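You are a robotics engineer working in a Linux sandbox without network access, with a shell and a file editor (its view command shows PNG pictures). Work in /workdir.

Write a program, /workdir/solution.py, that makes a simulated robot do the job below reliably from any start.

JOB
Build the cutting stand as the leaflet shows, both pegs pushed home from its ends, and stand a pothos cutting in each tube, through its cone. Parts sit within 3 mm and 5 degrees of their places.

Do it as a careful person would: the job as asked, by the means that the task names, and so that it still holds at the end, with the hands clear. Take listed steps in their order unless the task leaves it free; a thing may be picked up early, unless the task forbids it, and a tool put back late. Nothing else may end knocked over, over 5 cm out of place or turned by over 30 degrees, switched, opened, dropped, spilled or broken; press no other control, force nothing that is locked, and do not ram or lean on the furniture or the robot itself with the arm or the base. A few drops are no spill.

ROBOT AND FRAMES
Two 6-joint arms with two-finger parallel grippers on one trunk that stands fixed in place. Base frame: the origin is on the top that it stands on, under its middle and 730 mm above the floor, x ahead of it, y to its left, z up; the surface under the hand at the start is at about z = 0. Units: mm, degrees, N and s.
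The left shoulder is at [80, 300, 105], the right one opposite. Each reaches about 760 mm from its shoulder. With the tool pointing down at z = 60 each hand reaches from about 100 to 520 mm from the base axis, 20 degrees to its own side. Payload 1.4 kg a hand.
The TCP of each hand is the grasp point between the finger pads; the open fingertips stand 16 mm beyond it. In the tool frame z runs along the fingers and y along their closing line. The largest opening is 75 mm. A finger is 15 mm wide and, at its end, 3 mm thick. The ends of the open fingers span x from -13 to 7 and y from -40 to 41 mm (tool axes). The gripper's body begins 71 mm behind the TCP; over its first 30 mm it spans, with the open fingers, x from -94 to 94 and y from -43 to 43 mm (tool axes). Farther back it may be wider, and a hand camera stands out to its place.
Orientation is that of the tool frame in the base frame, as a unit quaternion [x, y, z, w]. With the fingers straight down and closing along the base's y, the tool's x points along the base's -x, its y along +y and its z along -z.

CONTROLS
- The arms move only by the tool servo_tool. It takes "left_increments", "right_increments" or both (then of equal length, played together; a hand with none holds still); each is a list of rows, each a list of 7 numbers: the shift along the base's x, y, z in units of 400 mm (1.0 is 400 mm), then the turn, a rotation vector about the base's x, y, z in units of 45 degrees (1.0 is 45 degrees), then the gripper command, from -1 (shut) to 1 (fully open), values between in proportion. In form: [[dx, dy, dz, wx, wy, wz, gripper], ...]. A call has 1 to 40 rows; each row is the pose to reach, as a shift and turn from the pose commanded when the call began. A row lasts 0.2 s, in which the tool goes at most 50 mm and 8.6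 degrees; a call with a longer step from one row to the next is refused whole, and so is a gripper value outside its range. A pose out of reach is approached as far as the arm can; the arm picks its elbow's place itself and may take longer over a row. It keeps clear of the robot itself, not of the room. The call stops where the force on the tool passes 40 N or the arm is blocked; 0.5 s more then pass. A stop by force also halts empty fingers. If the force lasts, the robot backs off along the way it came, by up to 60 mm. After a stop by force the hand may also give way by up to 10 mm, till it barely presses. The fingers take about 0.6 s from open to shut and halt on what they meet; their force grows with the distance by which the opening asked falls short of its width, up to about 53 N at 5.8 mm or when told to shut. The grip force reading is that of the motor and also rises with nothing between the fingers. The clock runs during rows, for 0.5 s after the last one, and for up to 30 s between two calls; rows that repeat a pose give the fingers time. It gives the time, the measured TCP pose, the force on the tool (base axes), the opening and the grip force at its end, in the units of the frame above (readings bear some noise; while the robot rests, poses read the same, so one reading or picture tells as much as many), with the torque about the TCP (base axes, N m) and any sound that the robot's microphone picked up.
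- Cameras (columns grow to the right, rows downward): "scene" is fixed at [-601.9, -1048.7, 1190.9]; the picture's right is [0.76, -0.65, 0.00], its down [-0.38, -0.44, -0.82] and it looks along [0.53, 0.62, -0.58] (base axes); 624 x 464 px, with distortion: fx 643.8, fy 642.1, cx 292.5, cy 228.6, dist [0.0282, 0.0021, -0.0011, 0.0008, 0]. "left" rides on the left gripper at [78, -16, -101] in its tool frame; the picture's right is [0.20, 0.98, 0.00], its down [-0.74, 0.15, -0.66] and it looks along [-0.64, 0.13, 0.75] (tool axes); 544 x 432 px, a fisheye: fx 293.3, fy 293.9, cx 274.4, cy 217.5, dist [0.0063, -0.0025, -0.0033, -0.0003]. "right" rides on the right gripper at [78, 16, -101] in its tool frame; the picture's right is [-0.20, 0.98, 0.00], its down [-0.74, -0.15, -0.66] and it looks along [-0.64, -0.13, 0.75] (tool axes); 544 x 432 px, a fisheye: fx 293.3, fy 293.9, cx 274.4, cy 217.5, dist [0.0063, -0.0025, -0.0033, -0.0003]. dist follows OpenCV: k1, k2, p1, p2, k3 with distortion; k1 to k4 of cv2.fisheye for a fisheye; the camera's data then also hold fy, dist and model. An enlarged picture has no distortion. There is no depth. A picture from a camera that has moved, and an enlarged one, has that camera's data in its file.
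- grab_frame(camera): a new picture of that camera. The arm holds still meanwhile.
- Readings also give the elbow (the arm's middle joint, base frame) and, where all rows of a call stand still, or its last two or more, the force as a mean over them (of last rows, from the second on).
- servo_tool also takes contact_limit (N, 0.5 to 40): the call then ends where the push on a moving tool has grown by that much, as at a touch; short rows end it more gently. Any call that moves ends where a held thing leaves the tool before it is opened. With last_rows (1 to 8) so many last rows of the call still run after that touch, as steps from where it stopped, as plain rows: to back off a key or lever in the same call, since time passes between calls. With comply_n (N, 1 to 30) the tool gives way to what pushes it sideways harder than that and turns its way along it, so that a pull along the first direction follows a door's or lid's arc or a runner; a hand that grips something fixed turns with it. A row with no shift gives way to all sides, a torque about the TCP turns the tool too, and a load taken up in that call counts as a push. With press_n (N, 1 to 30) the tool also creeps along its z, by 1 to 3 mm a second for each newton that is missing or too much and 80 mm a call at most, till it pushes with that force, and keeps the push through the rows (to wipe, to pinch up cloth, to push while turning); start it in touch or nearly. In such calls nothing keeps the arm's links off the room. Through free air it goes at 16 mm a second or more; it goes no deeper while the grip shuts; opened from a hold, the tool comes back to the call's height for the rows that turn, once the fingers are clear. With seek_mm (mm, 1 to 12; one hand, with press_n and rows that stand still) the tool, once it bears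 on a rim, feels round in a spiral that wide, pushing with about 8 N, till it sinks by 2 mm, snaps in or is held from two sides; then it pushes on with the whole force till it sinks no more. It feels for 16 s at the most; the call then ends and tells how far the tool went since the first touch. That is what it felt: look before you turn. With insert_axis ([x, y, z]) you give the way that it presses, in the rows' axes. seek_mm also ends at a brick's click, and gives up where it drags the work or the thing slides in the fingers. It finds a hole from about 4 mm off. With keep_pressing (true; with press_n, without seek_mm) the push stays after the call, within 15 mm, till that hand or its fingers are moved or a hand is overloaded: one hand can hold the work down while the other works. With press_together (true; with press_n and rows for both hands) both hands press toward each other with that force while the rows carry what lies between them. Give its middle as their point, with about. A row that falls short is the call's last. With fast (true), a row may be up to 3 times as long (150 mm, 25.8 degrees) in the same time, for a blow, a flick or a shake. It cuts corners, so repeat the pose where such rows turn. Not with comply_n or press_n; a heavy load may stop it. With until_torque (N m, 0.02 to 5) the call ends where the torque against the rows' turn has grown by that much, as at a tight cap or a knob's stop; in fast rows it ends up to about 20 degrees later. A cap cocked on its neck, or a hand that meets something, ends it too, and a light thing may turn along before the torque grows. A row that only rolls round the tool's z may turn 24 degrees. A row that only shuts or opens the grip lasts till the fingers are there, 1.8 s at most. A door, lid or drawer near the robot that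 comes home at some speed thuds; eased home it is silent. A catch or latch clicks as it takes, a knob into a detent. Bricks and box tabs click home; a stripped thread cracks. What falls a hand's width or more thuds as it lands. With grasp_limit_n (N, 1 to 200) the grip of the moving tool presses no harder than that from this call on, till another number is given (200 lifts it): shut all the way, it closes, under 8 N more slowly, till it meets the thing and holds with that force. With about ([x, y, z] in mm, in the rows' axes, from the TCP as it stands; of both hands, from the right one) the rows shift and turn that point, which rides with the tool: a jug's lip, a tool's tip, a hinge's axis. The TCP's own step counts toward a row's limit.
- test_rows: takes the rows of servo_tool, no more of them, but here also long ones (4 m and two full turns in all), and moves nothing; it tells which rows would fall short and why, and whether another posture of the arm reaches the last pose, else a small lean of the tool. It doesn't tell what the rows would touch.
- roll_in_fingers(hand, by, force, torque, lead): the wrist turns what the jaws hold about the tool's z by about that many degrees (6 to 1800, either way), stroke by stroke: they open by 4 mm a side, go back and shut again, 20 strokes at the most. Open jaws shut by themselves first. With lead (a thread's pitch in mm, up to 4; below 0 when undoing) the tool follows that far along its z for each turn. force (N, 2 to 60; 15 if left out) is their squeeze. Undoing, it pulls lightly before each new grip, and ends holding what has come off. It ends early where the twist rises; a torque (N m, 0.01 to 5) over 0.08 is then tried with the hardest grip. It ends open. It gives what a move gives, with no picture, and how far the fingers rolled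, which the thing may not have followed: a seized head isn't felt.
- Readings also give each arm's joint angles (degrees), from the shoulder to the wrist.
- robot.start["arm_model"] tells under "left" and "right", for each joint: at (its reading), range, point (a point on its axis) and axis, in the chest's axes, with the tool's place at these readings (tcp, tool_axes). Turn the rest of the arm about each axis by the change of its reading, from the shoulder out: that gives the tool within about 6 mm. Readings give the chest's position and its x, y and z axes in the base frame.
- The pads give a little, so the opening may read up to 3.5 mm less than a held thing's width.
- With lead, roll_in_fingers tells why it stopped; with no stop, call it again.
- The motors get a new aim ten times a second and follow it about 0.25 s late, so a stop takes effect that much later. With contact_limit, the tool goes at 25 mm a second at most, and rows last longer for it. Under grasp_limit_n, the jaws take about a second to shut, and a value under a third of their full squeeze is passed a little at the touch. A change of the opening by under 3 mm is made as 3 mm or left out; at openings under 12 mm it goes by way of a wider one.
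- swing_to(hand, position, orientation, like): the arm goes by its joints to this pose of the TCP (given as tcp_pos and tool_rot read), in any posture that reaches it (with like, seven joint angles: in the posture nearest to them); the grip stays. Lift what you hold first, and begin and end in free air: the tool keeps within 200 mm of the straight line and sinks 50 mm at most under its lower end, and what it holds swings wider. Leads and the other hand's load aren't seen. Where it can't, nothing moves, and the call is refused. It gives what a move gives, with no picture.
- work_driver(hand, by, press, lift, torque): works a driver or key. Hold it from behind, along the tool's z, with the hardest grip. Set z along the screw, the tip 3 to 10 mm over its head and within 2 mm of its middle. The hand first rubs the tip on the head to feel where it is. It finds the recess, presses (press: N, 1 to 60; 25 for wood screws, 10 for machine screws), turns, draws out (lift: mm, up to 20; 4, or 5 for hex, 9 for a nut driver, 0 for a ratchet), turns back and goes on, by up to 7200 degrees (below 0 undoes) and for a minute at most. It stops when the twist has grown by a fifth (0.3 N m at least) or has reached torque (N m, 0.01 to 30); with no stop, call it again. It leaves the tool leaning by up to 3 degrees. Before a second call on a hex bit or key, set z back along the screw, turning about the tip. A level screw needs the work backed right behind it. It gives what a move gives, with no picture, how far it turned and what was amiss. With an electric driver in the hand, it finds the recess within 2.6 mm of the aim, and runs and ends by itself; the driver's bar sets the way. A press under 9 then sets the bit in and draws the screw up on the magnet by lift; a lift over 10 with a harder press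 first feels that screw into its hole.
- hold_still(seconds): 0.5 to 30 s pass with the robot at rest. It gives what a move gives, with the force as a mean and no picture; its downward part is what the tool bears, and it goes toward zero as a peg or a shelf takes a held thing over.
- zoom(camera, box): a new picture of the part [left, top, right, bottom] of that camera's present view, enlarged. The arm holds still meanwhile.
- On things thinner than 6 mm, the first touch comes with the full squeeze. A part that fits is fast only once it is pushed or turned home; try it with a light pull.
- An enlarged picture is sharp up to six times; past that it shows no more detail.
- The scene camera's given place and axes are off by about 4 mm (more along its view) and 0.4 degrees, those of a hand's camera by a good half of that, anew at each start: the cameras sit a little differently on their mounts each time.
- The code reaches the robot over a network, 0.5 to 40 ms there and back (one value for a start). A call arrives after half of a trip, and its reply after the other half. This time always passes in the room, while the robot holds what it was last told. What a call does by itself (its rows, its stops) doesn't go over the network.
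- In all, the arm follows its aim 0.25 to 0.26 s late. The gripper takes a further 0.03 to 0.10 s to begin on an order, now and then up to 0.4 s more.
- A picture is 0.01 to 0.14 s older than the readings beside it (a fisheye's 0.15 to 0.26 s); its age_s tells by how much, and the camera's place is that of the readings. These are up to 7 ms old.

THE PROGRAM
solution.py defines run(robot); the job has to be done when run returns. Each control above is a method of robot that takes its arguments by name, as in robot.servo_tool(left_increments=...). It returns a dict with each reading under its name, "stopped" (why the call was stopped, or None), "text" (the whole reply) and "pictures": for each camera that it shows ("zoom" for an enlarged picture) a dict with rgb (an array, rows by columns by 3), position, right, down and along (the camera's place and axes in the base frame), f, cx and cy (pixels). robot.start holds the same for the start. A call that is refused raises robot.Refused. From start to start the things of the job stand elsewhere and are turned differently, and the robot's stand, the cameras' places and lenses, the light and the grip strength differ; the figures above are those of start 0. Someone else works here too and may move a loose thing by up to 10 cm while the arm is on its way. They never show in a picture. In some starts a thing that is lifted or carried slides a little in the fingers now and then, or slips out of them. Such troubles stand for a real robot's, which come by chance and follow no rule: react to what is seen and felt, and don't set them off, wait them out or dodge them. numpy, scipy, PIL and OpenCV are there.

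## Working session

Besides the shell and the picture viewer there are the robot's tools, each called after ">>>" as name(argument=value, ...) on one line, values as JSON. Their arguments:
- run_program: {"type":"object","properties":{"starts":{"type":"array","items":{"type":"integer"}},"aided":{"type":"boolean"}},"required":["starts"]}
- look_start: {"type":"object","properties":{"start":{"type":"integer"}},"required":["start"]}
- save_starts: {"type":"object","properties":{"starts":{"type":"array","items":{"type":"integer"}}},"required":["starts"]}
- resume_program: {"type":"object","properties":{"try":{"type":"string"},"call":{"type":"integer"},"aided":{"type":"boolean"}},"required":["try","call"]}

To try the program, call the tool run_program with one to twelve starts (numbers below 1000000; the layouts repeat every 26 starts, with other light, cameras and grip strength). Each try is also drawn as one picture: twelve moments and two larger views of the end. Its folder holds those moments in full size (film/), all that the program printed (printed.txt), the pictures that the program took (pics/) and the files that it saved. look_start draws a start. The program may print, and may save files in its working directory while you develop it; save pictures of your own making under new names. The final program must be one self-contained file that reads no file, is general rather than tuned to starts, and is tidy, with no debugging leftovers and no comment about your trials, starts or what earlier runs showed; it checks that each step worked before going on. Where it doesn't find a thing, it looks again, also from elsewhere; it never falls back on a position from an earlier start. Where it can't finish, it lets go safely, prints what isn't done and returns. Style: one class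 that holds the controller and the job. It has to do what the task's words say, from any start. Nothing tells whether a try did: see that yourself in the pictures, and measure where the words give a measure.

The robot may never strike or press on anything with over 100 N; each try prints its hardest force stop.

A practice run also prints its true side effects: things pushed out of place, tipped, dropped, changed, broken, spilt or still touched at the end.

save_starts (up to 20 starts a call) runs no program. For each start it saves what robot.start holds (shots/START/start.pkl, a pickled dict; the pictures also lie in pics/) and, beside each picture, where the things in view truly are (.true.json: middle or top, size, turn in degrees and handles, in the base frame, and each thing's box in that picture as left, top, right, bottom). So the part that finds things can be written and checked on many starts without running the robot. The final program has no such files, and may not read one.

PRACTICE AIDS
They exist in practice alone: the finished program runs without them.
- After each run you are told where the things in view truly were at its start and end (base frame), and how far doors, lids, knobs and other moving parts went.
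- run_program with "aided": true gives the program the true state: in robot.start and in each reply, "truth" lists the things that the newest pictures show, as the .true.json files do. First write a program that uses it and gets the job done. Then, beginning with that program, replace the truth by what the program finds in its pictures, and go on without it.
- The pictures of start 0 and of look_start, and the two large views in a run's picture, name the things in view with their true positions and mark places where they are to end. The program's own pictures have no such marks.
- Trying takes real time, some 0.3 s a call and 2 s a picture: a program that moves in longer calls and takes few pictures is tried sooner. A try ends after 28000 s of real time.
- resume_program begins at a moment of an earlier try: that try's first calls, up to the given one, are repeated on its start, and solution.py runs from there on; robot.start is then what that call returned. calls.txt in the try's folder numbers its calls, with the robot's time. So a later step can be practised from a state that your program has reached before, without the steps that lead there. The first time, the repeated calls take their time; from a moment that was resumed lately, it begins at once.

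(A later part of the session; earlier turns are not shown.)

```bash
cd /workdir; sed -n 945,1480p core.py
```

```text
            arm.mount = inverse(frames(arm.nominal, arm.read)[-1]) @ camera_pose(self.lenses[hand])
        self.scene_pose = camera_pose(self.lenses['scene'])
        self.things, self.serial, self.board = [], 0, None
        self.room, self.searching = POLE + moved(WALL, shift(x=705)), False
        self.tabletop = grid((60,), (-330, 330))

    # ------------------------------------------------------------ where the arms are

    def read_joints(self, hand):
        """The motors' angles, sharpened by the finer reading of the TCP."""
        q, side, foot = self.reply[hand + '_joint angles'], -SIDE[hand], self.arms[hand].nominal
        a = np.array([side * q[0], q[1], q[3], q[4], side * (q[5] - 90), side * q[6]])
        places = frames(foot, a + 0.01 * np.eye(7, 6, -1))[-1][:, :3, 3]
        J = (places[1:] - places[0]).T / 0.01
        return a + np.linalg.solve(J.T @ J + 2 * np.eye(6), J.T @ (self.reply[hand + '_tcp_pos'] - places[0]))

    def joints(self, hand):
        """The true angles of the links."""
        arm = self.arms[hand]
        return arm.read + joint_errors(arm.errors, arm.read, self.payload(hand)) + np.eye(6)[0] * arm.play * arm.errors[PLAY]

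    def payload(self, hand):
        held = self.arms[hand].held
        return WEIGHTS.get(held.kind, 0.0) if held else 0.0

    def tool(self, hand, a=None):
        return frames(self.arms[hand].foot, self.joints(hand) if a is None else a)[-1]

    def camera(self, hand, a=None):
        arm = self.arms[hand]
        return self.tool(hand, a) @ arm.mount @ twist(arm.errors[MOUNT])

    def solve(self, hand, T):
        return joints_for(self.arms[hand].foot, T)

    def slack(self, hand, a):
        """Degrees left to the nearest joint limit or to the stretched arm; negative beyond reach."""
        a = a - self.arms[hand].errors[ZEROS]
        return np.nan_to_num(np.minimum(np.minimum(a - LOW, HIGH - a).min(-1), (a[..., 2] - 22) / 2), nan=-99)

    def arm_solids(self, hand, camera=True, a=None, opening=None):
        links = frames(self.arms[hand].foot, self.joints(hand) if a is None else a)
        bodies = LINKS + [hand_solids(hand, opening or self.arms[hand].opening, camera)]
        return [s for body, T in zip(bodies, links) for s in moved(body, T)]

    # ------------------------------------------------------------ where the things are

    def add(self, kind, T, host=None):
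        self.serial += 1
        self.things.append(Record(serial=self.serial, kind=kind, T=T, host=host, seat=None, views=None, lost=False, moves=0, mishaps=0))
        return self.things[-1]

    def put(self, thing, T):
        """Notes a new pose for a thing and for all that sits in it."""
        for other in self.things:
            if other.host is thing:
                other.T = T @ inverse(thing.T) @ other.T
        thing.T = T

    def solids(self, things):
        return [s for t in things for s in moved(SHAPES[t.kind].solids, t.T)]

    def known(self, *without):
        return [t for t in self.things if not t.lost and t not in without]

    def blockers(self, *without):
        return [s for t in self.known(*without) for s in moved(SHAPES[t.kind].opaque, t.T, -0.6)]

    def other_arm(self, hand, parked_if_free):
        other = OTHER[hand]
        return self.arm_solids(other, a=parked(other) if parked_if_free and not self.arms[other].held else None)

    def obstacles(self, hand, without=(), other_parked=False):
        things = [t for t in self.things if t is not self.arms[hand].held and t not in without]
        unseen = LOW_THINGS * self.searching + TALL_THINGS * bool(self.missing('leaflet') or self.missing('carton'))
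        return self.room + unseen + self.solids(things) + moved(self.other_arm(hand, other_parked), np.eye(4), 8)

    # ------------------------------------------------------------ keeping clear

    def clearance(self, *arguments, **options):
        return self.gaps(*arguments, **options).min(1)

    def gaps(self, hand, a, obstacles, opening=None, load=None, floor=0.0, far=40.0):
        """For each posture, the gaps between the arm with its load and each obstacle; the last one is to the table and itself."""
        if len(a) > 300:
            return np.concatenate([self.gaps(hand, half, obstacles, opening, load, floor, far) for half in np.array_split(a, 2)])
        out = np.full((len(a), len(obstacles) + 1), float(far))
        if not len(a):
            return out
        arm = self.arms[hand]
        links = frames(arm.foot, a)
        tip = hand_balls(hand, arm.opening if opening is None else opening)
        tip = tip if load is None else np.vstack([tip, load])
        bodies = LINK_BALLS[1:] + [tip]
        points = np.concatenate([apply(T, b[:, :3]) for T, b in zip(links[1:], bodies)], 1)
        radii = np.concatenate([b[:, 3] for b in bodies])
        gaps = np.minimum(points[..., 2] - radii - floor, far)
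        for T, link in zip(links[:3], LINKS):
            local = apply(inverse(T) @ links[-1], tip[:, :3]).reshape(-1, 3)
            gap = np.min([distance(s, local) for s in link], 0).reshape(len(a), -1) - tip[:, 3] - 6
            gap[:, (tip[:, 2] < -90) & (tip[:, 0] < 0) & (link is LINKS[2])] = far
            gaps[:, -len(tip):] = np.minimum(gaps[:, -len(tip):], gap)
        out[:, -1] = gaps.min(1)
        points, radii = points.reshape(-1, 3), np.tile(radii, len(a))
        x, y, z = np.ascontiguousarray(points.T)
        reach = radii + far
        for s, column in zip(obstacles, out.T):
            (cx, cy, cz), (ex, ey, ez) = s.T[:3, 3], abs(s.T[:3, :3]) @ s.half
            i = np.flatnonzero(abs(y - cy) < ey + reach)
            i = i[(abs(z[i] - cz) < ez + reach[i]) & (abs(x[i] - cx) < ex + reach[i])]
            if len(i):
                np.minimum.at(column, i // gaps.shape[1], distance(s, points[i]) - radii[i])
        return out

    def load(self, hand):
        arm = self.arms[hand]
        return balls(moved(SHAPES[arm.held.kind].solids, arm.grip), 9) if arm.held else None

    def travel_of(self, hand, a):
        """The length of each step of a chain of postures, at the part of the hand that goes farthest."""
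        marks = apply(self.tool(hand, a), [(0, 0, 16), (90, 0, -105), (-95, 0, -170)])
        return norm(np.diff(marks, axis=0)).max(1)

    def between(self, hand, a, b, step=14):
        length = self.travel_of(hand, np.linspace(a, b, 6)).sum()
        return np.linspace(a, b, int(length / step) + 2)

    def rising(self, hand, a, height):
        """Postures that take the TCP straight up, the hand leaning outward only as far as the joints ask."""
        T, out, lean = self.tool(hand, a), [a], 0.0
        sideways = turn('z', a[0])
        for z in np.arange(10, height + 9.9, 10):
            leans = lean + np.arange(0, 9)
            poses = shift(*T[:3, 3]) @ shift(z=z) @ sideways @ turn('y', -leans) @ inverse(sideways) @ shift(*-T[:3, 3]) @ T
            options = self.solve(hand, poses)
            fine = np.flatnonzero(self.slack(hand, options) >= min(5, self.slack(hand, a) - 0.5))
            if not len(fine):
                break
            lean = leans[fine[0]]
            out.append(options[fine[0]])
        return np.array(out)

    def escaping(self, hand, a, obstacles, load):
        """Postures that take the hand, step by step, to where it has the most room, and then up."""
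        out, steps = [a], shift(*10 * unit(grid((-1, 0, 1), (-1, 0, 1), (1, 0.1))).T)
        for _ in range(10):
            options = self.solve(hand, steps @ self.tool(hand, out[-1]))
            options = options[self.slack(hand, options) >= min(2, self.slack(hand, a))]
            gaps = self.clearance(hand, options, obstacles, load=load)
            if not len(options) or gaps.max() > 35:
                break
            out.append(options[gaps.argmax()])
        return np.array(out[:-1] + list(self.rising(hand, out[-1], 80)))

    def find_way(self, hand, goal):
        """A chain of postures to the goal, clear of everything known, and its gaps; None if there is no way."""
        start, obstacles, load = self.joints(hand), self.obstacles(hand), self.load(hand)
        ends = self.gaps(hand, np.array([start, goal]), obstacles, load=load)
        if ends[1].min() < -3:
            return None
        ends = np.minimum(ends, np.maximum(ends.min(1, keepdims=True), 4)) - 2
        ups = [self.rising(hand, a, 160) for a in (start, goal)]

        def drawn_in(a, share):
            return a + share * (np.array([a[0], -15, 68, 68, 0, a[5]]) - a)

        def routes():
            yield [start, goal]
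            for i, j in ((0, 5), (5, 0), (5, 5), (10, 10), (16, 16)):
                yield [*ups[0][:i + 1:2], *ups[1][:j + 1:2][::-1]]
            for s, t in ((0.3, 0.3), (0.6, 0.6), (1, 0.4), (0.4, 1), (1, 1)):
                yield [start, drawn_in(start, s), drawn_in(goal, t), goal]
            outs = [self.escaping(hand, a, obstacles, load) for a in (start, goal)]
            yield from ([*first, *last[::-1]] for first in (ups[0][:9], outs[0]) for last in (ups[1][:9], outs[1]))
            for _ in range(50):
                first, last = (up[:self.rng.integers(1, 18):2] if self.rng.random() < 0.5 else out for up, out in zip(ups, outs))
                vias = [drawn_in(a, self.rng.uniform(0.1, 1)) + self.rng.normal(size=6) * (12, 10, 10, 15, 20, 30) for a in (first[-1], last[-1])]
                yield [*first, *np.clip(vias, LOW + (8, 8, 35, 8, 8, 8), HIGH - 8), *last[::-1]]

        for margin, slope in ((30, 0.25), (14, 0.06)):
            for route in routes():
                a = np.vstack([start] + [self.between(hand, p, q)[1:] for p, q in zip(route, route[1:])])
                gone = np.r_[0, np.cumsum(self.travel_of(hand, a))][:, None]
                need = np.minimum(margin, np.minimum(ends[0] + slope * gone, ends[1] + slope * (gone[-1] - gone)))
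                if (self.gaps(hand, a[1::4], obstacles, load=load) >= need[1::4]).all():
                    gaps = self.gaps(hand, a, obstacles, load=load)
                    if (gaps >= need).all():
                        return a[1:], gaps[1:].min(1)
        return None

    # ------------------------------------------------------------ moving

    def bearing(self, hand, a):
        """How far the aims have to lead the motors to bear the held thing."""
        out = np.zeros(np.shape(a))
        out[..., 1:5] = GIVE[1:5] * (gravity_torques(a) - gravity_torques(a, self.payload(hand)))
        return out

    def command(self, hand, aims, **options):
        """Sends aims, given as motor angles, one a row; arm.spring is how far the last aim leads the motors besides the bearing."""
        arm = self.arms[hand]
        chain = np.vstack([arm.read + arm.spring + arm.bearing, np.clip(aims + self.bearing(hand, aims), LOW - 1, HIGH + 1)])
        poses = frames(arm.nominal, chain)[-1]
        steps = untwist(inverse(poses[:-1]) @ poses[1:])
        counts = np.maximum(norm(steps[:, :3]) / 47, norm(steps[:, 3:]) / 8.2).astype(int) + 1
        chain = np.vstack([np.linspace(a, b, n + 1)[1:] for a, b, n in zip(chain, chain[1:], counts)])
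        while len(chain):
            start, poses = frames(arm.nominal, arm.read + arm.spring + arm.bearing)[-1], frames(arm.nominal, chain[:40])[-1]
            turns = untwist(poses @ inverse(start))[:, 3:]
            count = 1 + np.cumprod(norm(np.diff(turns, axis=0)) < 8.5).sum()
            rows = np.c_[(poses - start)[:, :3, 3] / 400, turns / 45, np.full(len(poses), 2 * arm.asked / FULL_OPENING - 1)]
            self.take_reply(self.robot.servo_tool(**{hand + '_increments': rows[:count].tolist()}, **options))
            stopped = self.reply['stopped']
            arm.bearing = self.bearing(hand, arm.read) * (not stopped)
            arm.spring = (chain[count - 1] - arm.read - arm.bearing) * (not stopped)
            if arm.held and not self.holds(arm.move):
                self.lose(hand)
            if stopped and 'left the tool' not in stopped:
                raise RuntimeError(f'the {hand} arm was stopped: {stopped}')
            chain = chain[abs(chain[:count] - arm.read).max(1).argmin() + 1 if stopped else count:] if arm.held or not stopped else ()

    def lose(self, hand):
        """Notes that a thing has left the hand, and where it is likely to have landed."""
        arm = self.arms[hand]
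        thing, arm.held = arm.held, None
        below = [T for T in (arm.move.take.stations[0], arm.move.leave.stations[0] @ arm.move.turn) if norm((T - thing.T)[:2, 3]) < 20]
        thing.T, thing.lost = below[0] if below else shift(z=-corners(self.solids([thing]))[:, 2].min()) @ thing.T, True
        thing.host = self.host_of(thing)
        self.set_fingers(hand, arm.move.part.opening)
        raise RuntimeError(f'the {thing.kind} slipped out of the {hand} hand')

    def take_reply(self, reply):
        self.reply = reply
        for hand, arm in self.arms.items():
            before, arm.read = arm.read, self.read_joints(hand)
            arm.spring = arm.spring + before - arm.read
            arm.play = np.clip(arm.play - (arm.read[0] - before[0]) / arm.errors[PLAY], -1, 1)
            arm.opening = reply[hand + '_grip_width']
            if arm.held:
                arm.held.T = self.tool(hand) @ arm.grip

    def motor_angles(self, hand, a):
        return a - joint_errors(self.arms[hand].errors, a, self.payload(hand))

    def follow(self, hand, postures, speed):
        """Goes through a chain of postures, easing in and out, with the aims ahead by the friction."""
        arm = self.arms[hand]
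        postures = np.vstack([self.joints(hand), postures])
        turns = norm(untwist(inverse(self.tool(hand, postures[:-1])) @ self.tool(hand, postures[1:]))[:, 3:])
        clock = np.r_[0, np.cumsum(np.maximum(self.travel_of(hand, postures) / speed, turns / 26) + 1e-6)]
        count = int(clock[-1] / 0.2) + 3
        pace = np.minimum(np.minimum(np.arange(1, count + 1), np.arange(count, 0, -1)), 3)
        times = np.r_[0, np.cumsum(pace)] / pace.sum() * clock[-1]
        a = self.motor_angles(hand, np.array([np.interp(times, clock, column) for column in postures.T]).T)
        lead, aims = np.clip(arm.spring, -FRICTION, FRICTION), []
        for last, now in zip(a, a[1:]):
            lead = np.clip(lead + 3 * (now - last), -0.8 * FRICTION, 0.8 * FRICTION)
            aims.append(now + lead)
        self.command(hand, np.array(aims))

    def go(self, hand, goal):
        """Goes to a posture, slowly where the way is narrow."""
        way = self.find_way(hand, goal)
        if way:
            self.follow(hand, way[0], np.clip(5 * way[1], 45, 190))
        return bool(way)

    def go_to(self, hand, T):
        if not (self.park(OTHER[hand]) and self.go(hand, self.reach(hand, T))):
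            raise RuntimeError(f'the {hand} arm finds no free way')

    def reach(self, hand, poses):
        a = self.solve(hand, poses)
        if np.isnan(a).any():
            raise RuntimeError(f'the {hand} arm cannot reach that far')
< truncated lines 276-291 >
        """The postures to aim at, so that the tool stays at these poses while a point of it presses with a force."""
        a = self.reach(hand, poses)
        levers = np.stack([apply(self.tool(hand, a + d), point) - apply(poses, point) for d in 0.01 * np.eye(6)], -2) / np.radians(10)
        return a + GIVE * (levers * np.asarray(force)[..., None, :]).sum(-1)

    def settle(self, hand, T, tolerance=1.2, points=((0, 0, 0),), tries=3):
        """Shakes the joints free of their friction, in free air, until these points of the tool are where the pose puts them."""
        arm = self.arms[hand]
        for _ in range(tries):
            self.wiggle(hand, self.reach(hand, T), FADING)
            arm.spring *= np.interp(abs(arm.spring), (0.2, 0.8), (0.65, 0.15))
            if norm(apply(self.tool(hand), points) - apply(T, points)).max() < tolerance:
                return True
        return False

    def set_fingers(self, hand, opening, **options):
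        arm = self.arms[hand]
        arm.asked = opening
        self.command(hand, np.tile(arm.read + arm.spring, (4, 1)), **options)

    def park(self, hand):
        """Takes a free hand out of the way."""
        return bool(self.arms[hand].held) or abs(self.joints(hand) - parked(hand)).max() < 4 or self.go(hand, parked(hand))

    def begin_search(self):
        """Lifts both hands, as far as the way up is free, and from now on keeps them above anything that may stand on the table."""
        for hand in SIDE if not self.searching else ():
            a = self.rising(hand, self.joints(hand), (200 if self.board else 270) - self.tool(hand)[2, 3])
            gaps = self.gaps(hand, a, self.obstacles(hand, [t for t in self.things if t.lost]))
            a = a[1:np.cumprod((gaps >= np.minimum(gaps[0] - 2, 5)).all(1)).sum()]
            if len(a):
                self.follow(hand, a, 80)
        self.searching = True

    # ------------------------------------------------------------ looking

    def look(self, camera, points=None, pad=10, frame=None):
        """An enlarged picture that holds the points."""
        lens = self.lenses[camera]
        size = np.array(lens['rgb'].shape[1::-1])
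        C = self.scene_pose if camera == 'scene' else self.camera(camera)
        if frame is None:
            uv = lens_pixels(lens, apply(inverse(C), points))
            low, high = np.clip(uv.min(0) - pad, 0, size - 60), np.clip(uv.max(0) + pad, 60, size)
            grow = np.maximum(130 - (high - low), 0) / 2
            frame = np.r_[np.maximum(low - grow, 0), np.minimum(high + grow, size)]
        reply = self.robot.zoom(camera=camera, box=[int(v) for v in frame])
        blockers = [s for hand in SIDE for s in moved(self.arm_solids(hand, hand != camera), np.eye(4), 1 if hand == camera else 5)]
        return make_view(reply['pictures']['zoom'], C, blockers + POLE, 0 if points is None else 0.2)

    def in_sight(self, hand, a, points, blockers=(), frame=(15, 15, 529, 417)):
        """For each posture, which of the points the hand's camera would see."""
        arm = self.arms[hand]
        tool, C = self.tool(hand, a), self.camera(hand, a)
        uv = lens_pixels(self.lenses[hand], apply(inverse(C), points))
        seen = (uv > frame[:2]).all(-1) & (uv < frame[2:]).all(-1)
        local = apply(inverse(tool), points).reshape(-1, 3)
        seen &= ~hidden(arm.mount[:3, 3], local, hand_solids(hand, arm.opening, False)).reshape(seen.shape)
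        links = frames(arm.foot, a)
        for k in np.flatnonzero(seen.any(1)) if blockers else ():
            body = moved(LINKS[0], links[0][k]) + moved(LINKS[1][:1], links[1][k])
            seen[k, seen[k]] = ~hidden(C[k, :3, 3], points[seen[k]], body + blockers)
        return seen

    def tour(self, hand, postures):
        """Goes to each of the postures in turn, the nearest first, and rests there."""
        if postures:
            self.park(OTHER[hand])
        while postures:
            here = self.joints(hand)
            if self.go(hand, postures.pop(int(np.argmin([abs(a - here).max() for a in postures])))):
                self.take_reply(self.robot.hold_still(seconds=0.5))
                yield

    def scan(self, region, count, views):
        """So many more views that each spot of a region has been seen from above, and several times."""
        spots = grid(np.arange(max(region[0][0], 60), min(region[1][0], 730), 45),
                     np.arange(max(region[0][1], -820), min(region[1][1], 830), 45), (0, 100.0))
        for solid in self.solids([t for t in self.known() if t is self.board]):
            spots[distance(solid, spots) <= 0, 2] = 26

        def quality(C):
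            sight = spots - C[..., None, :3, 3]
            return np.clip(-1.4 * unit(sight)[..., 2] - 0.2, 0, 1) * np.clip(450 / norm(sight), 0, 1)

        blockers, options, worth = POLE + self.blockers(), [], []
        for hand in SIDE:
            a = self.rng.uniform((-110, -45, 40, 20, -80, -140), (110, 50, 150, 130, 80, 140), (4000, 6)).clip(LOW + 5, HIGH - 5)
            a = a[(self.tool(hand, a)[:, 2, 3] > 150) & (self.camera(hand, a)[:, 2, 2] < -0.5)][:700]
            a = a[self.clearance(hand, a, self.obstacles(hand, other_parked=True)) > 30]
            options += [(hand, posture) for posture in a]
            worth.append(self.in_sight(hand, a, spots, blockers, WIDE) * quality(self.camera(hand, a)))
        worth, chosen = np.vstack(worth), []
        seen = sum((shows(v, spots, blockers) * quality(v.C) for v in views), np.zeros(len(spots)))
        for _ in range(count):
            chosen.append((worth @ 0.15 ** seen).argmax())
            seen += worth[chosen[-1]]
            worth[chosen[-1]] = 0
        return [self.look(hand, frame=WIDE) for hand in SIDE
                for _ in self.tour(hand, [options[i][1] for i in chosen if options[i][0] == hand])]

    def viewpoints(self, hand, points, count, blockers, steep):
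        """Postures from which the hand's camera sees the points from close by and from different sides, and what the worst one costs."""
        arm, middle, n = self.arms[hand], points.mean(0), 12000
        uniform = self.rng.uniform
        eye = shift(*middle) @ turn('z', uniform(0, 360, n)) @ turn('y', uniform(0, 90, n)) @ shift(z=uniform(170, 430, n))
        C = eye @ turn('x', 180) @ turn('z', uniform(0, 360, n)) @ turn('x', uniform(-32, -5, n)) @ turn('y', uniform(-28, 28, n))
        a = self.solve(hand, C @ inverse(arm.mount @ twist(arm.errors[MOUNT])))
        sight = C[:, :3, 3] - middle
        cost = norm(sight) / 100 + abs(np.degrees(np.arcsin(unit(sight)[:, 2])) - steep) / 15 + abs(a - self.joints(hand)).max(1) / 100
        i = np.flatnonzero((self.slack(hand, a) > 4) & (self.tool(hand, a)[:, 2, 3] > 70 + 70 * self.searching))
        i = i[np.argsort(cost[i])[:1200]]
        i = i[self.clearance(hand, a[i], self.obstacles(hand, other_parked=True)) > 30][:300]
        if len(i) < count:
            return list(a[i]), 99 - len(i)
        cost, chosen = cost[i] + 6 * (1 - self.in_sight(hand, a[i], points, blockers + POLE + self.other_arm(hand, True)).mean(1)), []
        for _ in range(count):
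            worst = cost.min()
            chosen.append(i[cost.argmin()])
            cost = cost + 1.5 / (0.05 + norm(unit(sight[i]) - unit(sight[chosen[-1]]))) ** 1.5
        return list(a[chosen]), worst

    def close_views(self, points, count, blockers, steep=50):
        """Close views of the points, by the free hand that sees them best."""
        plans = {hand: self.viewpoints(hand, points, count, blockers, steep) for hand in SIDE if not self.arms[hand].held}
        hand = min(plans, key=lambda hand: plans[hand][1])
        return [self.look(hand, points) for _ in self.tour(hand, plans[hand][0])]

    # ------------------------------------------------------------ calibration

    def board_in_camera(self, hand, errors, read, play, board):
        arm = self.arms[hand]
        a = read + joint_errors(errors, read) + np.eye(6)[0] * play[..., None] * errors[PLAY]
        return inverse(frames(arm.nominal @ twist(errors[FOOT]), a)[-1] @ arm.mount @ twist(errors[MOUNT])) @ board

    def calibration_postures(self, hand, board, count):
        """Postures with the board in sight that together tell the most about the arm's errors."""
        arm = self.arms[hand]
        toward = np.degrees(np.arctan2(*(board - arm.nominal)[1::-1, 3]))
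        a = self.rng.uniform((toward - 65, -35, 30, -30, -70, -105), (toward + 65, 65, 135, 80, 70, 105), (6000, 6))
        a = a[(self.tool(hand, a)[:, 2, 3] > 140) & (self.tool(hand, a)[:, 0, 3] > 60)]
        marks = apply(board, grid(span(200, 100), (-48, 48), (24,)))
        a = a[self.in_sight(hand, a, marks).mean(1) > 0.75][:400]
        a = a[self.clearance(hand, a, self.obstacles(hand, other_parked=True)) > 30]
        seen = self.board_in_camera(hand, arm.errors, a, np.zeros(len(a)), board)
        J = np.stack([untwist(inverse(seen) @ self.board_in_camera(hand, arm.errors + d, a, np.zeros(len(a)), board))
                      for d in np.diag(ERROR_SPREAD) * 0.01], -1) * 100
        J /= np.array([0.4, 0.4, 0.6, 0.3, 0.1, 0.1])[:, None] * (0.3 + norm(seen[:, :3, 3]) / 400)[:, None, None]
        chosen, known = [], np.eye(len(ERROR_SPREAD))
        for _ in range(min(count, len(a))):
            gain = np.linalg.slogdet(np.eye(6) + J @ np.linalg.inv(known) @ np.swapaxes(J, 1, 2))[1]
            gain[chosen] = -9
            chosen.append(gain.argmax())
            known = known + J[chosen[-1]].T @ J[chosen[-1]]
        return list(a[chosen])

    def sight_board(self, hand, board, doubt):
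        """Measures the board from where the hand's camera is, whose aim may be off by doubt degrees."""
        arm, form = self.arms[hand], SHAPES['board']
        view = self.look(hand, apply(board, corners(form.solids)), 10 + 4 * doubt)
        turns = grid(*[span(doubt, max(doubt / 8, 0.5))] * 3)
        poses = view.C @ twist(np.c_[0 * turns, turns]) @ inverse(view.C) @ board
        found = best_fit([view], form, board, poses, match(view, form, board, poses, 6), (40, 40, 40, 15, 15, 15))
        if found.share < 0.7 or found.count < 80:
            return None
        doubts = np.linalg.inv(found.information / 0.5 ** 2 + 1e-4 * np.eye(6)) + np.diag([0.2, 0.2, 0.2, 0.25, 0.04, 0.04]) ** 2
        return Record(hand=hand, read=arm.read, play=arm.play, seen=inverse(view.C) @ found.T,
                      weight=np.linalg.cholesky(np.linalg.inv(doubts)).T)

    def adjust(self, sightings, guess):
        """Finds both arms' errors and the board's place from all sightings of the board."""
        n = len(ERROR_MEAN)
        spread = np.r_[ERROR_SPREAD, ERROR_SPREAD, 12, 12, 2]
        mean = np.r_[ERROR_MEAN, ERROR_MEAN, guess[:2, 3], yaw_of(guess)]
        groups = [(k, hand, {key: np.array([getattr(s, key) for s in sightings if s.hand == hand]) for key in ('read', 'play', 'seen', 'weight')})
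                  for k, hand in enumerate(SIDE) if any(s.hand == hand for s in sightings)]

        def misses(x):
            return np.concatenate([(g['weight'] @ untwist(inverse(g['seen']) @ self.board_in_camera(
                hand, x[k * n:k * n + n], g['read'], g['play'], flat(*x[-3:])))[..., None])[..., 0] for k, hand, g in groups])

        x = mean.copy()
        for scale in (100, 12, 5, 4):
            miss = misses(x)
            J = np.stack([(misses(x + d) - miss).ravel() for d in np.diag(spread) * 0.01], -1) * 100
            weight = np.repeat(1 / (1 + (norm(miss) / scale) ** 2), 6)
            x += spread * np.linalg.solve(J.T @ (J * weight[:, None]) + np.eye(len(x)), -J.T @ (weight * miss.ravel()) - (x - mean) / spread)
        for k, arm in enumerate(self.arms.values()):
            arm.errors = x[k * n:k * n + n]
            arm.foot = arm.nominal @ twist(arm.errors[FOOT])
        return flat(*x[-3:])

    def calibrate(self, guess):
        sightings, board = [], guess
        for hand in SIDE:
            mine = 0
            for _ in self.tour(hand, self.calibration_postures(hand, board, 12)):
                sighting = self.sight_board(hand, board, 7 if mine < 3 else 3)
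                if sighting:
                    sightings.append(sighting)
                    mine += 1
                    if mine in (3, 6):
                        board = self.adjust(sightings, guess)
            if mine < 5:
                raise RuntimeError(f'the {hand} camera could not find the base board')
        return self.adjust(sightings, guess)

    # ------------------------------------------------------------ finding things

    def first_sight_of_board(self):
        """The board as the scene camera shows it; the arm on its side bows aside in case it hides the board."""
        views, form = [], SHAPES['board']
        hand = 'left' if self.scene_pose[1, 3] > 0 else 'right'
        self.park(OTHER[hand])
        for posture in (parked(hand), (95 * SIDE[hand], 25, 60, 60, 0, 0), (50 * SIDE[hand], 30, 60, 45, 0, 0)):
            self.go(hand, np.array(posture, float))
            views += [self.look('scene', grid((200, 580), (y - 230, y + 230), (0, 30)), 0) for y in (-300, 0, 300)]
            guesses = [(score, locate(views, form, T, 8, (8, 8, 8, 0.4, 0.4, 3))) for T, score in spot(views, form, TABLE, 4, [])]
            score, found = max(guesses, key=lambda guess: guess[0] * guess[1].share)
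            if score > 0.55 and found.share > 0.7:
                break
        return flat(*found.T[:2, 3], yaw_of(found.T))

    def missing(self, kind):
        return INVENTORY[kind][0] - sum(t.kind == kind for t in self.things)

    def greens(self, views, wanted=None):
        """The green in the views, without that of the known cuttings other than the wanted one."""
        cuttings = [t for t in self.known() if t.kind == 'cutting']
        printed = [s for t in self.things if t.kind in ('leaflet', 'carton') for s in moved(SHAPES[t.kind].solids[:1], t.T, 3)]
        blockers = self.blockers(*cuttings) + self.solids([t for t in self.known() if t.kind == 'tube'])
        maps = green_maps(views, blockers, None if wanted and wanted.T[2, 2] > 0.5 else printed)
        for thing in cuttings:
            for view, chart in zip(views, maps) if thing is not wanted else ():
                erase_cutting(view, [chart], thing.T)
        return maps

    def guesses(self, kind, views, region, count, rest=None, base=0.0):
        """Fits for things of a kind that the views may show and that are not known yet, the likeliest first."""
        if kind == 'cutting':
            standing = [t.T @ hole @ ANY_YAW for t in self.known() if t.kind == 'block' for hole in IN_BLOCK]
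            for T, score in spot_cuttings(views, self.greens(views), region, count, standing, self.rng):
                yield Record(T=T, share=score - 0.2)
            return
        form, blockers, rigid = SHAPES[kind], self.blockers(), self.solids([t for t in self.known() if t.kind != 'cutting'])
```

```bash
cd /workdir; sed -n 1480,1880p core.py
```

```text
        form, blockers, rigid = SHAPES[kind], self.blockers(), self.solids([t for t in self.known() if t.kind != 'cutting'])
        for T, score in spot(views, form if rest is None else from_above(form, rest), region, count + 4, blockers, base):
            T = T if rest is None else T @ rest
            core = balls(moved(form.solids[:1], T), 12)[:, :3]
            if score > INVENTORY[kind][1] * (1 if rest is None else 0.5) and all(distance(s, core).min() > 0 for s in rigid):
                best = sorted(views, key=lambda v: -len(visible_edges(v, form, T, blockers)[0]))[:6]
                yield locate(best, form, T, 12 if kind in ('leaflet', 'carton') else 5, STANDING if rest is None else FALLEN, blockers)

    def admit(self, kind, found):
        """Adds a thing that a fit has shown, after a closer look if the fit leaves doubt."""
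        form, least = SHAPES[kind], INVENTORY[kind][2]
        if 0.6 * least < found.share < least + 0.08:
            views = self.close_views(corners(moved(form.solids, found.T)), 3, self.blockers())
            if not views:
                return
            if kind == 'cutting':
                T, score = fit_lying_cutting(views, self.greens(views), found.T, 5, self.rng)
                found = Record(T=T, share=score - 0.2)
            else:
                found = locate(views, form, found.T, 4, STANDING, self.blockers())
        if found.share > least:
            thing = self.add(kind, found.T)
            thing.host = self.holder_of(thing)
            for content, offset in IN_RACK if kind == 'rack' else ():
                self.add(content, found.T @ offset, thing)

    def take_stock(self):
        """Looks over the table, from ever new sides, until nothing is missing."""
        self.begin_search()
        views = []
        for count in (30, 10, 10):
            views += self.scan(TABLE, count, views)
            for kind in filter(self.missing, SOUGHT):
                for found in self.guesses(kind, views, TABLE, self.missing(kind)):
                    self.admit(kind, found)
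                    if not self.missing(kind):
                        break
            if not any(map(self.missing, SOUGHT)):
                break
        self.tabletop = np.vstack([self.tabletop, corners(self.solids(self.things))[:, :2]])
        self.room = POLE + moved(WALL, shift(x=max(705, self.tabletop[:, 0].max())))

    def survey(self):
        self.begin_search()
        self.board = self.add('board', self.calibrate(self.first_sight_of_board()))
        self.take_stock()

    # ------------------------------------------------------------ planning

    def access(self, hand, thing, part, stations, turns, usable, hosts, ignored=()):
        """For each grip: what it costs to hold the thing, best turned, at all stations; and the open hand's way from the first."""
        grip, turned = grid(np.flatnonzero(usable), np.arange(len(turns))).T
        local = turns[turned] @ part.grips[grip]
        poses = stations[0] @ local
        others = self.obstacles(hand, [thing, *hosts, *ignored], True)
        fingers = hand_balls(hand, part.opening)

        def cost_at(poses):
            _, first, back = np.unique(poses.reshape(-1, 16).round(1) + 0, axis=0, return_index=True, return_inverse=True)
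            a = self.solve(hand, poses[first])
            slack, cost = self.slack(hand, a), np.full(len(a), np.inf)
            low = apply(poses[first], fingers[:, :3])[..., 2].min(1)
            i = np.flatnonzero((slack > 1.5) & (low > -0.3))
            near = self.clearance(hand, a[i], self.solids(hosts), part.opening, floor=-1.5, far=6)
            i, near = i[near > 1], near[near > 1]
            gap = self.clearance(hand, a[i], others, part.opening, floor=-20, far=20)
            cost[i] = np.where(gap > -2, 150 / np.maximum(gap + 5, 1) ** 2 + 1.5 / near + 8 / slack[i] + 0.01 * abs(a[i, 4]), np.inf)
            return cost[back.ravel()]

        def clear_of_thing(local):
            points = apply(local, fingers[:, :3]).reshape(-1, 3)
            gaps = np.min([distance(s, points) for s in SHAPES[thing.kind].solids], 0)
            return (gaps.reshape(len(local), -1) - fingers[:, 3]).min(1) > 1

        cost = np.zeros(len(poses))
        for station in stations:
            i = np.flatnonzero(np.isfinite(cost))
            cost[i] = np.maximum(cost[i], cost_at(station @ local[i])) if len(i) else 0
        best, ways = np.full(len(poses), np.inf), np.zeros((len(poses), 3))
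        for back, up, along, length, extra in RETREATS:
            way = length * unit(up * np.eye(3)[2] + poses[:, :3, :3] @ (along, 0, -back))
            total = np.where(best > cost + extra + 1, cost + extra, np.inf)
            for share in (1, 0.6, 0.3, 0):
                i = np.flatnonzero(np.isfinite(total))
                if len(i):
                    away = shift(*(share * way[i]).T) @ poses[i]
                    clear = clear_of_thing(inverse(stations[0] @ turns[turned[i]]) @ away)
                    total[i] += np.where(clear, cost_at(away) / 5 if share else 0, np.inf)
            ways[total < best], best = way[total < best], np.minimum(best, total)
        best += min(thing.mishaps, 3) * self.rng.uniform(0, 1, len(best))
        out = Record(cost=np.full(len(usable), np.inf), turn=np.zeros((len(usable), 4, 4)), way=np.zeros((len(usable), 3)), stations=stations)
        order = np.argsort(-best)
        out.cost[grip[order]], out.turn[grip[order]], out.way[grip[order]] = best[order], turns[turned[order]], ways[order]
        return out

    def usable(self, part, ways=None):
        """For each hand, the grips that serve these ways; without ways, all."""
        return {hand: np.isfinite(ways[hand].cost) if ways else np.ones(len(part.grips), bool) for hand in SIDE}

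    def possible(self, ways):
        return any(np.isfinite(way.cost).any() for way in ways.values())

    def ways_to_take(self, thing, part, T, others=None, ignored=()):
        """How each hand can take a thing at T, or leave it there, by the grips that also serve the other ways."""
        hosts, lift, turns, way = [], np.array([0, 0, part.lift]), part.symmetry, ENTRIES[thing.kind]
        if T is thing.T and thing.host is self.board:
            hosts, lift = self.stand(), (T @ way.frame)[:3, 2] * (way.depth + 12)
        elif T is thing.T and thing.host:
            hosts, lift = [thing.host], np.array([0, 0, max(part.lift, SHAPES[thing.host.kind].level + 10 - T[2, 3])])
        if thing.kind == 'cutting':
            turns = turn('z', [(np.degrees(np.arctan2(T[2, 1], T[2, 0])) + 7.5) % 15 - 7.5])
        stations = shift(*np.outer(lift, np.linspace(0, 1, int(norm(lift) / 45) + 2))) @ T
        return {hand: self.access(hand, thing, part, stations, turns, usable, hosts, ignored) for hand, usable in self.usable(part, others).items()}

    def ways_to_seat(self, thing, part, seat, others=None, ignored=()):
        turns, way = self.leaf_turns(seat) if thing.kind == 'cutting' else part.symmetry, ENTRIES[thing.kind]
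        stations = self.before_seat(thing.kind, seat, np.linspace(way.last, way.depth + 12, int(way.depth / 45) + 2))
        stations = np.vstack([stations, [self.board.T @ way.lookout @ inverse(self.board.T) @ stations[-1]]])
        hosts = self.stand()
        return {hand: self.access(hand, thing, part, stations, turns, usable, hosts, ignored) for hand, usable in self.usable(part, others).items()}

    def leaf_turns(self, seat):
        """The turns of a cutting in a seat that keep its leaf off the free seats and the other leaves."""
        others = [apply(inverse(self.board.T) @ t.T, (0, 35, 205)) for t in self.things if t.kind == 'cutting' and t.seat is not None]
        others = np.array(others + [other[:3, 3] for other in self.free_seats('cutting') if not np.array_equal(other, seat)])
        return ANY_YAW[norm(apply(seat @ ANY_YAW, (0, 50, 0))[:, None, :2] - others[:, :2]).min(1) > 42]

    def before_seat(self, kind, seat, gap, aside=np.eye(4)):
        """A part's pose on its way into a seat."""
        frame = ENTRIES[kind].frame
        return self.board.T @ seat @ frame @ shift(z=gap) @ aside @ inverse(frame)

    def best_move(self, thing, part, takes, leaves, seat=None):
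        """The best hand and grip for both ends of a move; None if no grip serves both."""
        costs = {hand: part.cost + takes[hand].cost + leaves[hand].cost for hand in SIDE}
        hand = min(SIDE, key=lambda hand: costs[hand].min())
        i = costs[hand].argmin()
        if not np.isfinite(costs[hand][i]):
            return None
        take, leave = (Record(way=ways[hand].way[i], stations=ways[hand].stations) for ways in (takes, leaves))
        turned = takes[hand].turn[i]
        return Record(cost=costs[hand][i], hand=hand, thing=thing, part=part, seat=seat, take=take, leave=leave,
                      grip=turned @ part.grips[i], turn=leaves[hand].turn[i] @ inverse(turned))

    def cheapest(self, moves, fair=FAIR_COST, count=1):
        """The cheapest of the moves, of which no more are worked out once so many have a fair cost."""
        found = []
        for move in filter(None, moves):
            found.append(move)
            if sum(m.cost < fair for m in found) == count:
                break
        return min(found, key=lambda m: m.cost, default=None)

    def free_places(self, thing, rest, near, avoided=()):
        """Poses in which a thing could rest on the bare table, amid where things were found; those first that are roomy and near a point."""
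        n = 2000
        poses = flat(*self.rng.uniform((140, -660, 0), (580, 660, 360), (n, 3)).T) @ rest
        body = balls(SHAPES[thing.kind].solids, 14)
        points = apply(poses, body[:, :3]).reshape(-1, 3)
        feet = [s for arm in self.arms.values() for s in moved([drum(0, 100, 75)], arm.foot)]
        solids = self.room + feet + self.solids([t for t in self.things if t is not thing]) + list(avoided)
        rim = ConvexHull(self.tabletop).equations
        inside = 30 - (points[:, :2] @ rim[:, :2].T + rim[:, 2]).max(1)
        room = (np.min([inside] + [distance(s, points) for s in solids], 0).reshape(n, -1) - body[:, 3]).min(1)
        far = norm(apply(poses, body[:, :3].mean(0))[:, :2] - near)
        order = np.argsort(far / 8 - np.minimum(room, 60) + self.rng.uniform(0, 25, n))
        return poses[order[room[order] > 15][:40]]

    def rests_for(self, thing):
        """The poses to let go of a thing in: the proper one, or else one that leaves it no worse than it lies."""
        kind, up = thing.kind, thing.T[2, :3]
        if kind == 'cutting':
            return [lying(thing.T)]
        rank = np.argmin([abs(R[2, 2] - up[2]) if len(GRIPS[kind][0].symmetry) > 1 else norm(R[2, :3] - up) for R in rests(kind)])
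        topples = [(goal, on_origin(kind, R)) for R, goal in TOPPLES.get(kind, ()) if goal < rank]
        return [T for _, T in sorted(list(enumerate(rests(kind)[:rank + 1])) + topples, key=lambda option: option[0])]

    def plan_direct(self, thing, seat, ignored=()):
        def moves():
            for part in GRIPS[thing.kind]:
                takes = self.ways_to_take(thing, part, thing.T, ignored=ignored)
                yield self.best_move(thing, part, takes, self.ways_to_seat(thing, part, seat, takes, ignored), seat)

        return self.cheapest(moves())

    def plan_relay(self, thing, seat, ignored=()):
        """A move to a place from which a hand can take the thing to its seat."""
        usual = GRIPS[thing.kind][0]
        leaves = self.ways_to_seat(thing, usual, seat, ignored=ignored)
        seater = min(SIDE, key=lambda hand: leaves[hand].cost.min())

        def moves():
            for part in GRIPS[thing.kind] if self.possible(leaves) else ():
                takes = self.ways_to_take(thing, part, thing.T, ignored=ignored)
                taker = min(SIDE, key=lambda hand: takes[hand].cost.min())
                near = (280, 180 * (SIDE[taker] + SIDE[seater]))
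                for T in self.free_places(thing, self.rests_for(thing)[0], near) if self.possible(takes) else ():
                    first = self.best_move(thing, part, takes, self.ways_to_take(thing, part, T, takes, ignored))
                    second = first and self.best_move(thing, usual, self.ways_to_take(thing, usual, T, leaves, ignored), leaves)
                    if second:
                        first.cost = max(first.cost, second.cost) + 0.2 * min(first.cost, second.cost) + DETOUR
                        yield first

        return self.cheapest(moves(), FAIR_COST + DETOUR, 3)

    def places_for(self, thing, part, takes, rest, avoided=()):
        """A move that takes a thing to a roomy place away from the board."""
        avoided = moved(SHAPES['board'].solids, self.board.T, 50) + list(avoided)
        places = self.free_places(thing, rest, (330, 1.3 * thing.T[1, 3]), avoided) if self.possible(takes) else ()
        return self.cheapest((self.best_move(thing, part, takes, self.ways_to_take(thing, part, T, takes)) for T in places), count=3)

    def plan_aside(self, thing, avoided=(), ignored=()):
        """A move that takes a thing elsewhere and puts it as nearly right as can be."""
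        self.measured(thing)
        takes = [(part, self.ways_to_take(thing, part, thing.T, ignored=ignored)) for part in GRIPS[thing.kind]]
        moves = (self.cheapest(self.places_for(thing, part, ways, rest, avoided) for part, ways in takes) for rest in self.rests_for(thing))
        return next(filter(None, moves), None)

    def loose(self, *kinds):
        return [t for t in self.things if t.kind in kinds and t.seat is None]

    def gap(self, thing, solids):
        body = balls(self.solids([thing]), 5)
        return min((distance(s, body[:, :3]) - body[:, 3]).min() for s in solids)

    def lying_on(self, thing):
        """The loose cuttings that a thing would carry along if it were lifted."""
        swept = [s for z in range(10, 130, 6) for s in moved(self.solids([thing]), shift(z=z))]
        return [t for t in self.loose('cutting') if t is not thing and self.gap(t, swept) < 2]

    def plan_clearing(self, thing, seat):
        """A move that takes another loose thing out of the way of this one."""
        others = [t for t in self.loose('peg', 'tube', 'cone', 'cutting') if t is not thing]
        move = self.cheapest(plan(thing, seat, others) for plan in (self.plan_direct, self.plan_relay)) or self.plan_aside(thing, (), others)
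        if not move:
            return None
        poses = [T @ grip for end, grip in ((move.take, move.grip), (move.leave, move.turn @ move.grip))
                 for T in (*end.stations, shift(*end.way) @ end.stations[0])]
        lane = [s for a in self.solve(move.hand, np.array(poses)) for s in self.arm_solids(move.hand, a=a, opening=move.part.opening)]
        blockers = self.lying_on(thing) or sorted((t for t in others if self.gap(t, lane) < 8), key=lambda t: self.gap(t, lane))
        return self.cheapest(self.plan_aside(t, moved(lane, np.eye(4), 15)) for t in blockers if t.moves < MOST_MOVES)

    def next_move(self, kind, seats):
        """The most direct of the moves that bring a step forward."""
        things = sorted(self.loose(kind), key=lambda t: t.T[1, 3])
        seats = sorted(seats, key=lambda seat: (self.board.T @ seat)[1, 3])
        order = sorted(np.ndindex(len(things), len(seats)), key=lambda p: (abs(p[0] - p[1]), things[p[0]].mishaps))
        pairs = [(things[i], seats[j]) for i, j in order]
        free = [(thing, seat) for thing, seat in pairs if not self.lying_on(thing)]

        def moves():
            yield from (self.measured(thing) and self.plan_direct(thing, seat) for thing, seat in free)
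            yield from (self.measured(thing) and self.plan_relay(thing, seat) for thing, seat in free[:len(things)] if thing.moves < MOST_MOVES)
            yield from (self.measured(thing) and self.plan_clearing(thing, seat) for thing, seat in pairs[:len(things)])

        return (self.cheapest(self.plan_aside(cutting) for cutting in self.lying_on(self.board) if cutting.host is not self.board)
                or self.cheapest(moves()) or self.cheapest(self.plan_aside(thing) for thing in things if thing.moves < MOST_MOVES))

    # ------------------------------------------------------------ checking by eye

    def stand(self):
        return [self.board] + [t for t in self.things if t.seat is not None and t.kind != 'cutting']

    def free_seats(self, kind):
        return [seat for seat in STEPS[kind] if not any(t.kind == kind and np.array_equal(t.seat, seat) for t in self.things)]

    def nearest_seat(self, thing):
        return min(self.free_seats(thing.kind), key=lambda seat: norm((self.board.T @ seat - thing.T)[:3, 3]))

    def offset(self, thing, seat):
        """How far a part is short of a seat, and how far beside the way into it."""
        way = ENTRIES[thing.kind]
        poses = inverse(self.board.T @ seat) @ thing.T @ GRIPS[thing.kind][0].symmetry
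        off = min((apply(poses, way.foot) - way.foot) @ way.frame[:3, :3], key=lambda off: norm(off).max())
        return off[:, 2].max(), norm(off[:, :2]).max()

    def holder_of(self, thing):
        holders = [t for t in self.things if t.kind in ('rack', 'block') and t is not thing and thing.T[2, 2] > 0.9]
        return next((t for t in holders if distance(self.solids([t])[0], apply(thing.T, [(0, 0, 5)])) < -3), None)

    def host_of(self, thing):
        """The board, the rack or the block, if a part sticks in it."""
        if thing.kind in STEPS:
            way, (gap, aside) = ENTRIES[thing.kind], self.offset(thing, self.nearest_seat(thing))
            if -way.leeway[0] - 2 < gap < way.depth + (4 if thing.kind == 'peg' else -2) and aside < way.leeway[1] and thing.T[2, 2] > 0.95:
                return self.board
        return self.holder_of(thing)

    def note(self, thing, T):
        """Notes a measured pose, and whether a part has reached its seat; a peg has only once it has been squeezed home."""
        self.put(thing, T)
        thing.lost, thing.host = False, self.host_of(thing)
        if thing.host is self.board and thing.kind != 'peg':
            self.accept(thing)

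    def accept(self, thing):
        seat = self.nearest_seat(thing)
        if self.offset(thing, seat)[0] < ENTRIES[thing.kind].leeway[0]:
            thing.seat, thing.T = seat, thing.T if thing.kind == 'cutting' else self.board.T @ seat

    def round_seat(self, seat):
        """Points that span the stand near a seat."""
        top = corners(self.solids(self.stand()))[:, 2].max()
        return apply(self.board.T, grid(np.clip(seat[0, 3] + np.array([-110, 110]), -200, 200), (-48, 48), (24, top)))

    def sight(self, views, thing, T, doubt, spread=STANDING):
        """A fit for a thing that should be near T, together with what is fixed in it."""
        if thing.kind == 'cutting':
            maps = self.greens(views, thing)
            if thing.host is self.board:
                T = fit_standing_cutting(views, maps, self.board.T @ self.nearest_seat(thing), self.rng)[0]
                return Record(T=T, share=green_share(views, maps, T) - 0.1)
            T, score = fit_lying_cutting(views, maps, T, doubt, self.rng)
            return Record(T=T, share=score - 0.1)
        members = [thing] + [t for t in self.known() if t.host is thing and t.seat is not None and t.kind not in ('tube', 'cutting')]
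        form = joined([(SHAPES[t.kind], inverse(thing.T) @ t.T) for t in members]) if members[1:] else SHAPES[thing.kind]
        blockers = self.blockers(*members) + moved(self.solids([t for t in self.things if t.lost and t.host is thing]), np.eye(4), 2)
        if thing.host is self.board and spread is not FALLEN:
            way, seat = ENTRIES[thing.kind], self.nearest_seat(thing)
            found = locate_along(views, form, self.board.T @ seat, (self.board.T @ seat @ way.frame)[:3, 2] * way.depth, blockers)
        else:
            found = locate(views, form, T, doubt, LOOSE if thing.host and spread is STANDING else spread, blockers)
        found.share *= min(found.count / 25, 1)
        if thing.kind in WARMTHS and not thing.host and warmth(views, form, found.T, blockers) < WARMTHS[thing.kind]:
            found.share /= 2
        return found

    def find_stand(self, views, doubt=5):
        """Notes where exactly the stand stands, if the views show it."""
        found = self.sight(views, self.board, flat(*self.board.T[:2, 3], yaw_of(self.board.T)), doubt)
        seen = found.share > 0.5 and found.count > 60
        if seen:
            self.put(self.board, found.T)
        return seen

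    def find_again(self, hand, thing):
        """Looks at a thing from where the hand is and notes where exactly it stands, if it is there."""
        if thing.host is self.board:
            self.find_stand([self.look(hand, self.round_seat(self.nearest_seat(thing)))])
        view = self.look(hand, corners(self.solids([thing])), 18)
        if thing.kind == 'cutting':
            if thing.views:
                T = self.sight(thing.views + [view, view], thing, thing.T, 1.5).T
                thing.T = T @ turn('z', -untwist(inverse(thing.T) @ T)[5])
            return bool(thing.views) and greenness([view], self.greens([view], thing), thing.T[None])[0] > 0.4
        found = self.sight([view], thing, thing.T, 7)
        if found.share > 0.45:
            self.note(thing, found.T)
        return found.share > 0.45

    def look_closely(self, thing, poses, album=None):
        """Looks from several sides whether a thing is near one of the poses, and notes it there; the album keeps the views."""
        points, in_stand = corners(moved(SHAPES[thing.kind].solids, poses[0])), thing.host is self.board
        if in_stand:
            points = np.vstack([points, self.round_seat(self.nearest_seat(thing))[1::2]])
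        views = self.close_views(points, 4 if thing.kind == 'cutting' else 3, self.blockers(thing), 35 if in_stand else 50)
        if not views:
            return False
        if album is not None:
            album += views
        if in_stand:
            self.find_stand(views)
        fits = [self.sight(views, thing, T, 5 if thing.kind == 'cutting' else 12) for T in poses]
        best = max(fits, key=lambda found: found.share)
        if thing.kind in STEPS and thing.kind != 'cutting' and best.share < 0.75:
            best = max([best] + [self.sight(views, thing, T, 12, FALLEN) for T in poses], key=lambda found: found.share - 0.1 * (found is not best))
        if best.share > (0.5 if thing.kind in STEPS else INVENTORY[thing.kind][2]):
            thing.views = views if thing.kind == 'cutting' else None
            self.note(thing, best.T)
        return not thing.lost

    def measured(self, thing):
        """Measures a lying cutting from close by, unless that has been done."""
        if thing.kind == 'cutting' and not thing.views:
            thing.lost = True
            if not self.look_closely(thing, [thing.T]):
                raise RuntimeError('a cutting is not where it was')
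        return True

    def search(self, thing, views, region):
        """Looks closely at the places where the views may show a thing, standing or fallen over, on the table or on another thing."""
        tops = {round(SHAPES[t.kind].level + t.T[2, 3]) for t in self.known() if t.kind in ('board', 'rack', 'block', 'rail')
                and self.gap(thing, moved(self.solids([t]), shift(z=-t.T[2, 3]))) < 50}
        small = thing.kind in TUMBLES
        guesses = [found for base in {0} | (tops if small else set()) for rest in [None] + rests(thing.kind)[1:]
                   for found in self.guesses(thing.kind, views, region, 1, rest, base) if found.share > 0.3]
        guesses = [found.T for found in sorted(guesses, key=lambda found: -found.share)]
        for _ in range(3):
            middles = [apply(T, SHAPES[thing.kind].solids[0].T[:3, 3]) for T in guesses]
            near = [norm(middle - middles[0]) < 35 for middle in middles]
            if guesses and self.look_closely(thing, [T for T, close in zip(guesses, near) if close][:5]):
                return True
            guesses = [T for T, close in zip(guesses, near) if not close]
        return False

    def find_lost(self, thing):
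        """Looks for a thing that is not as expected: at its place, where its host has got to, round that place, then all over the table."""
        self.begin_search()
        views = []
        if self.look_closely(thing, [thing.T], views):
            return
```

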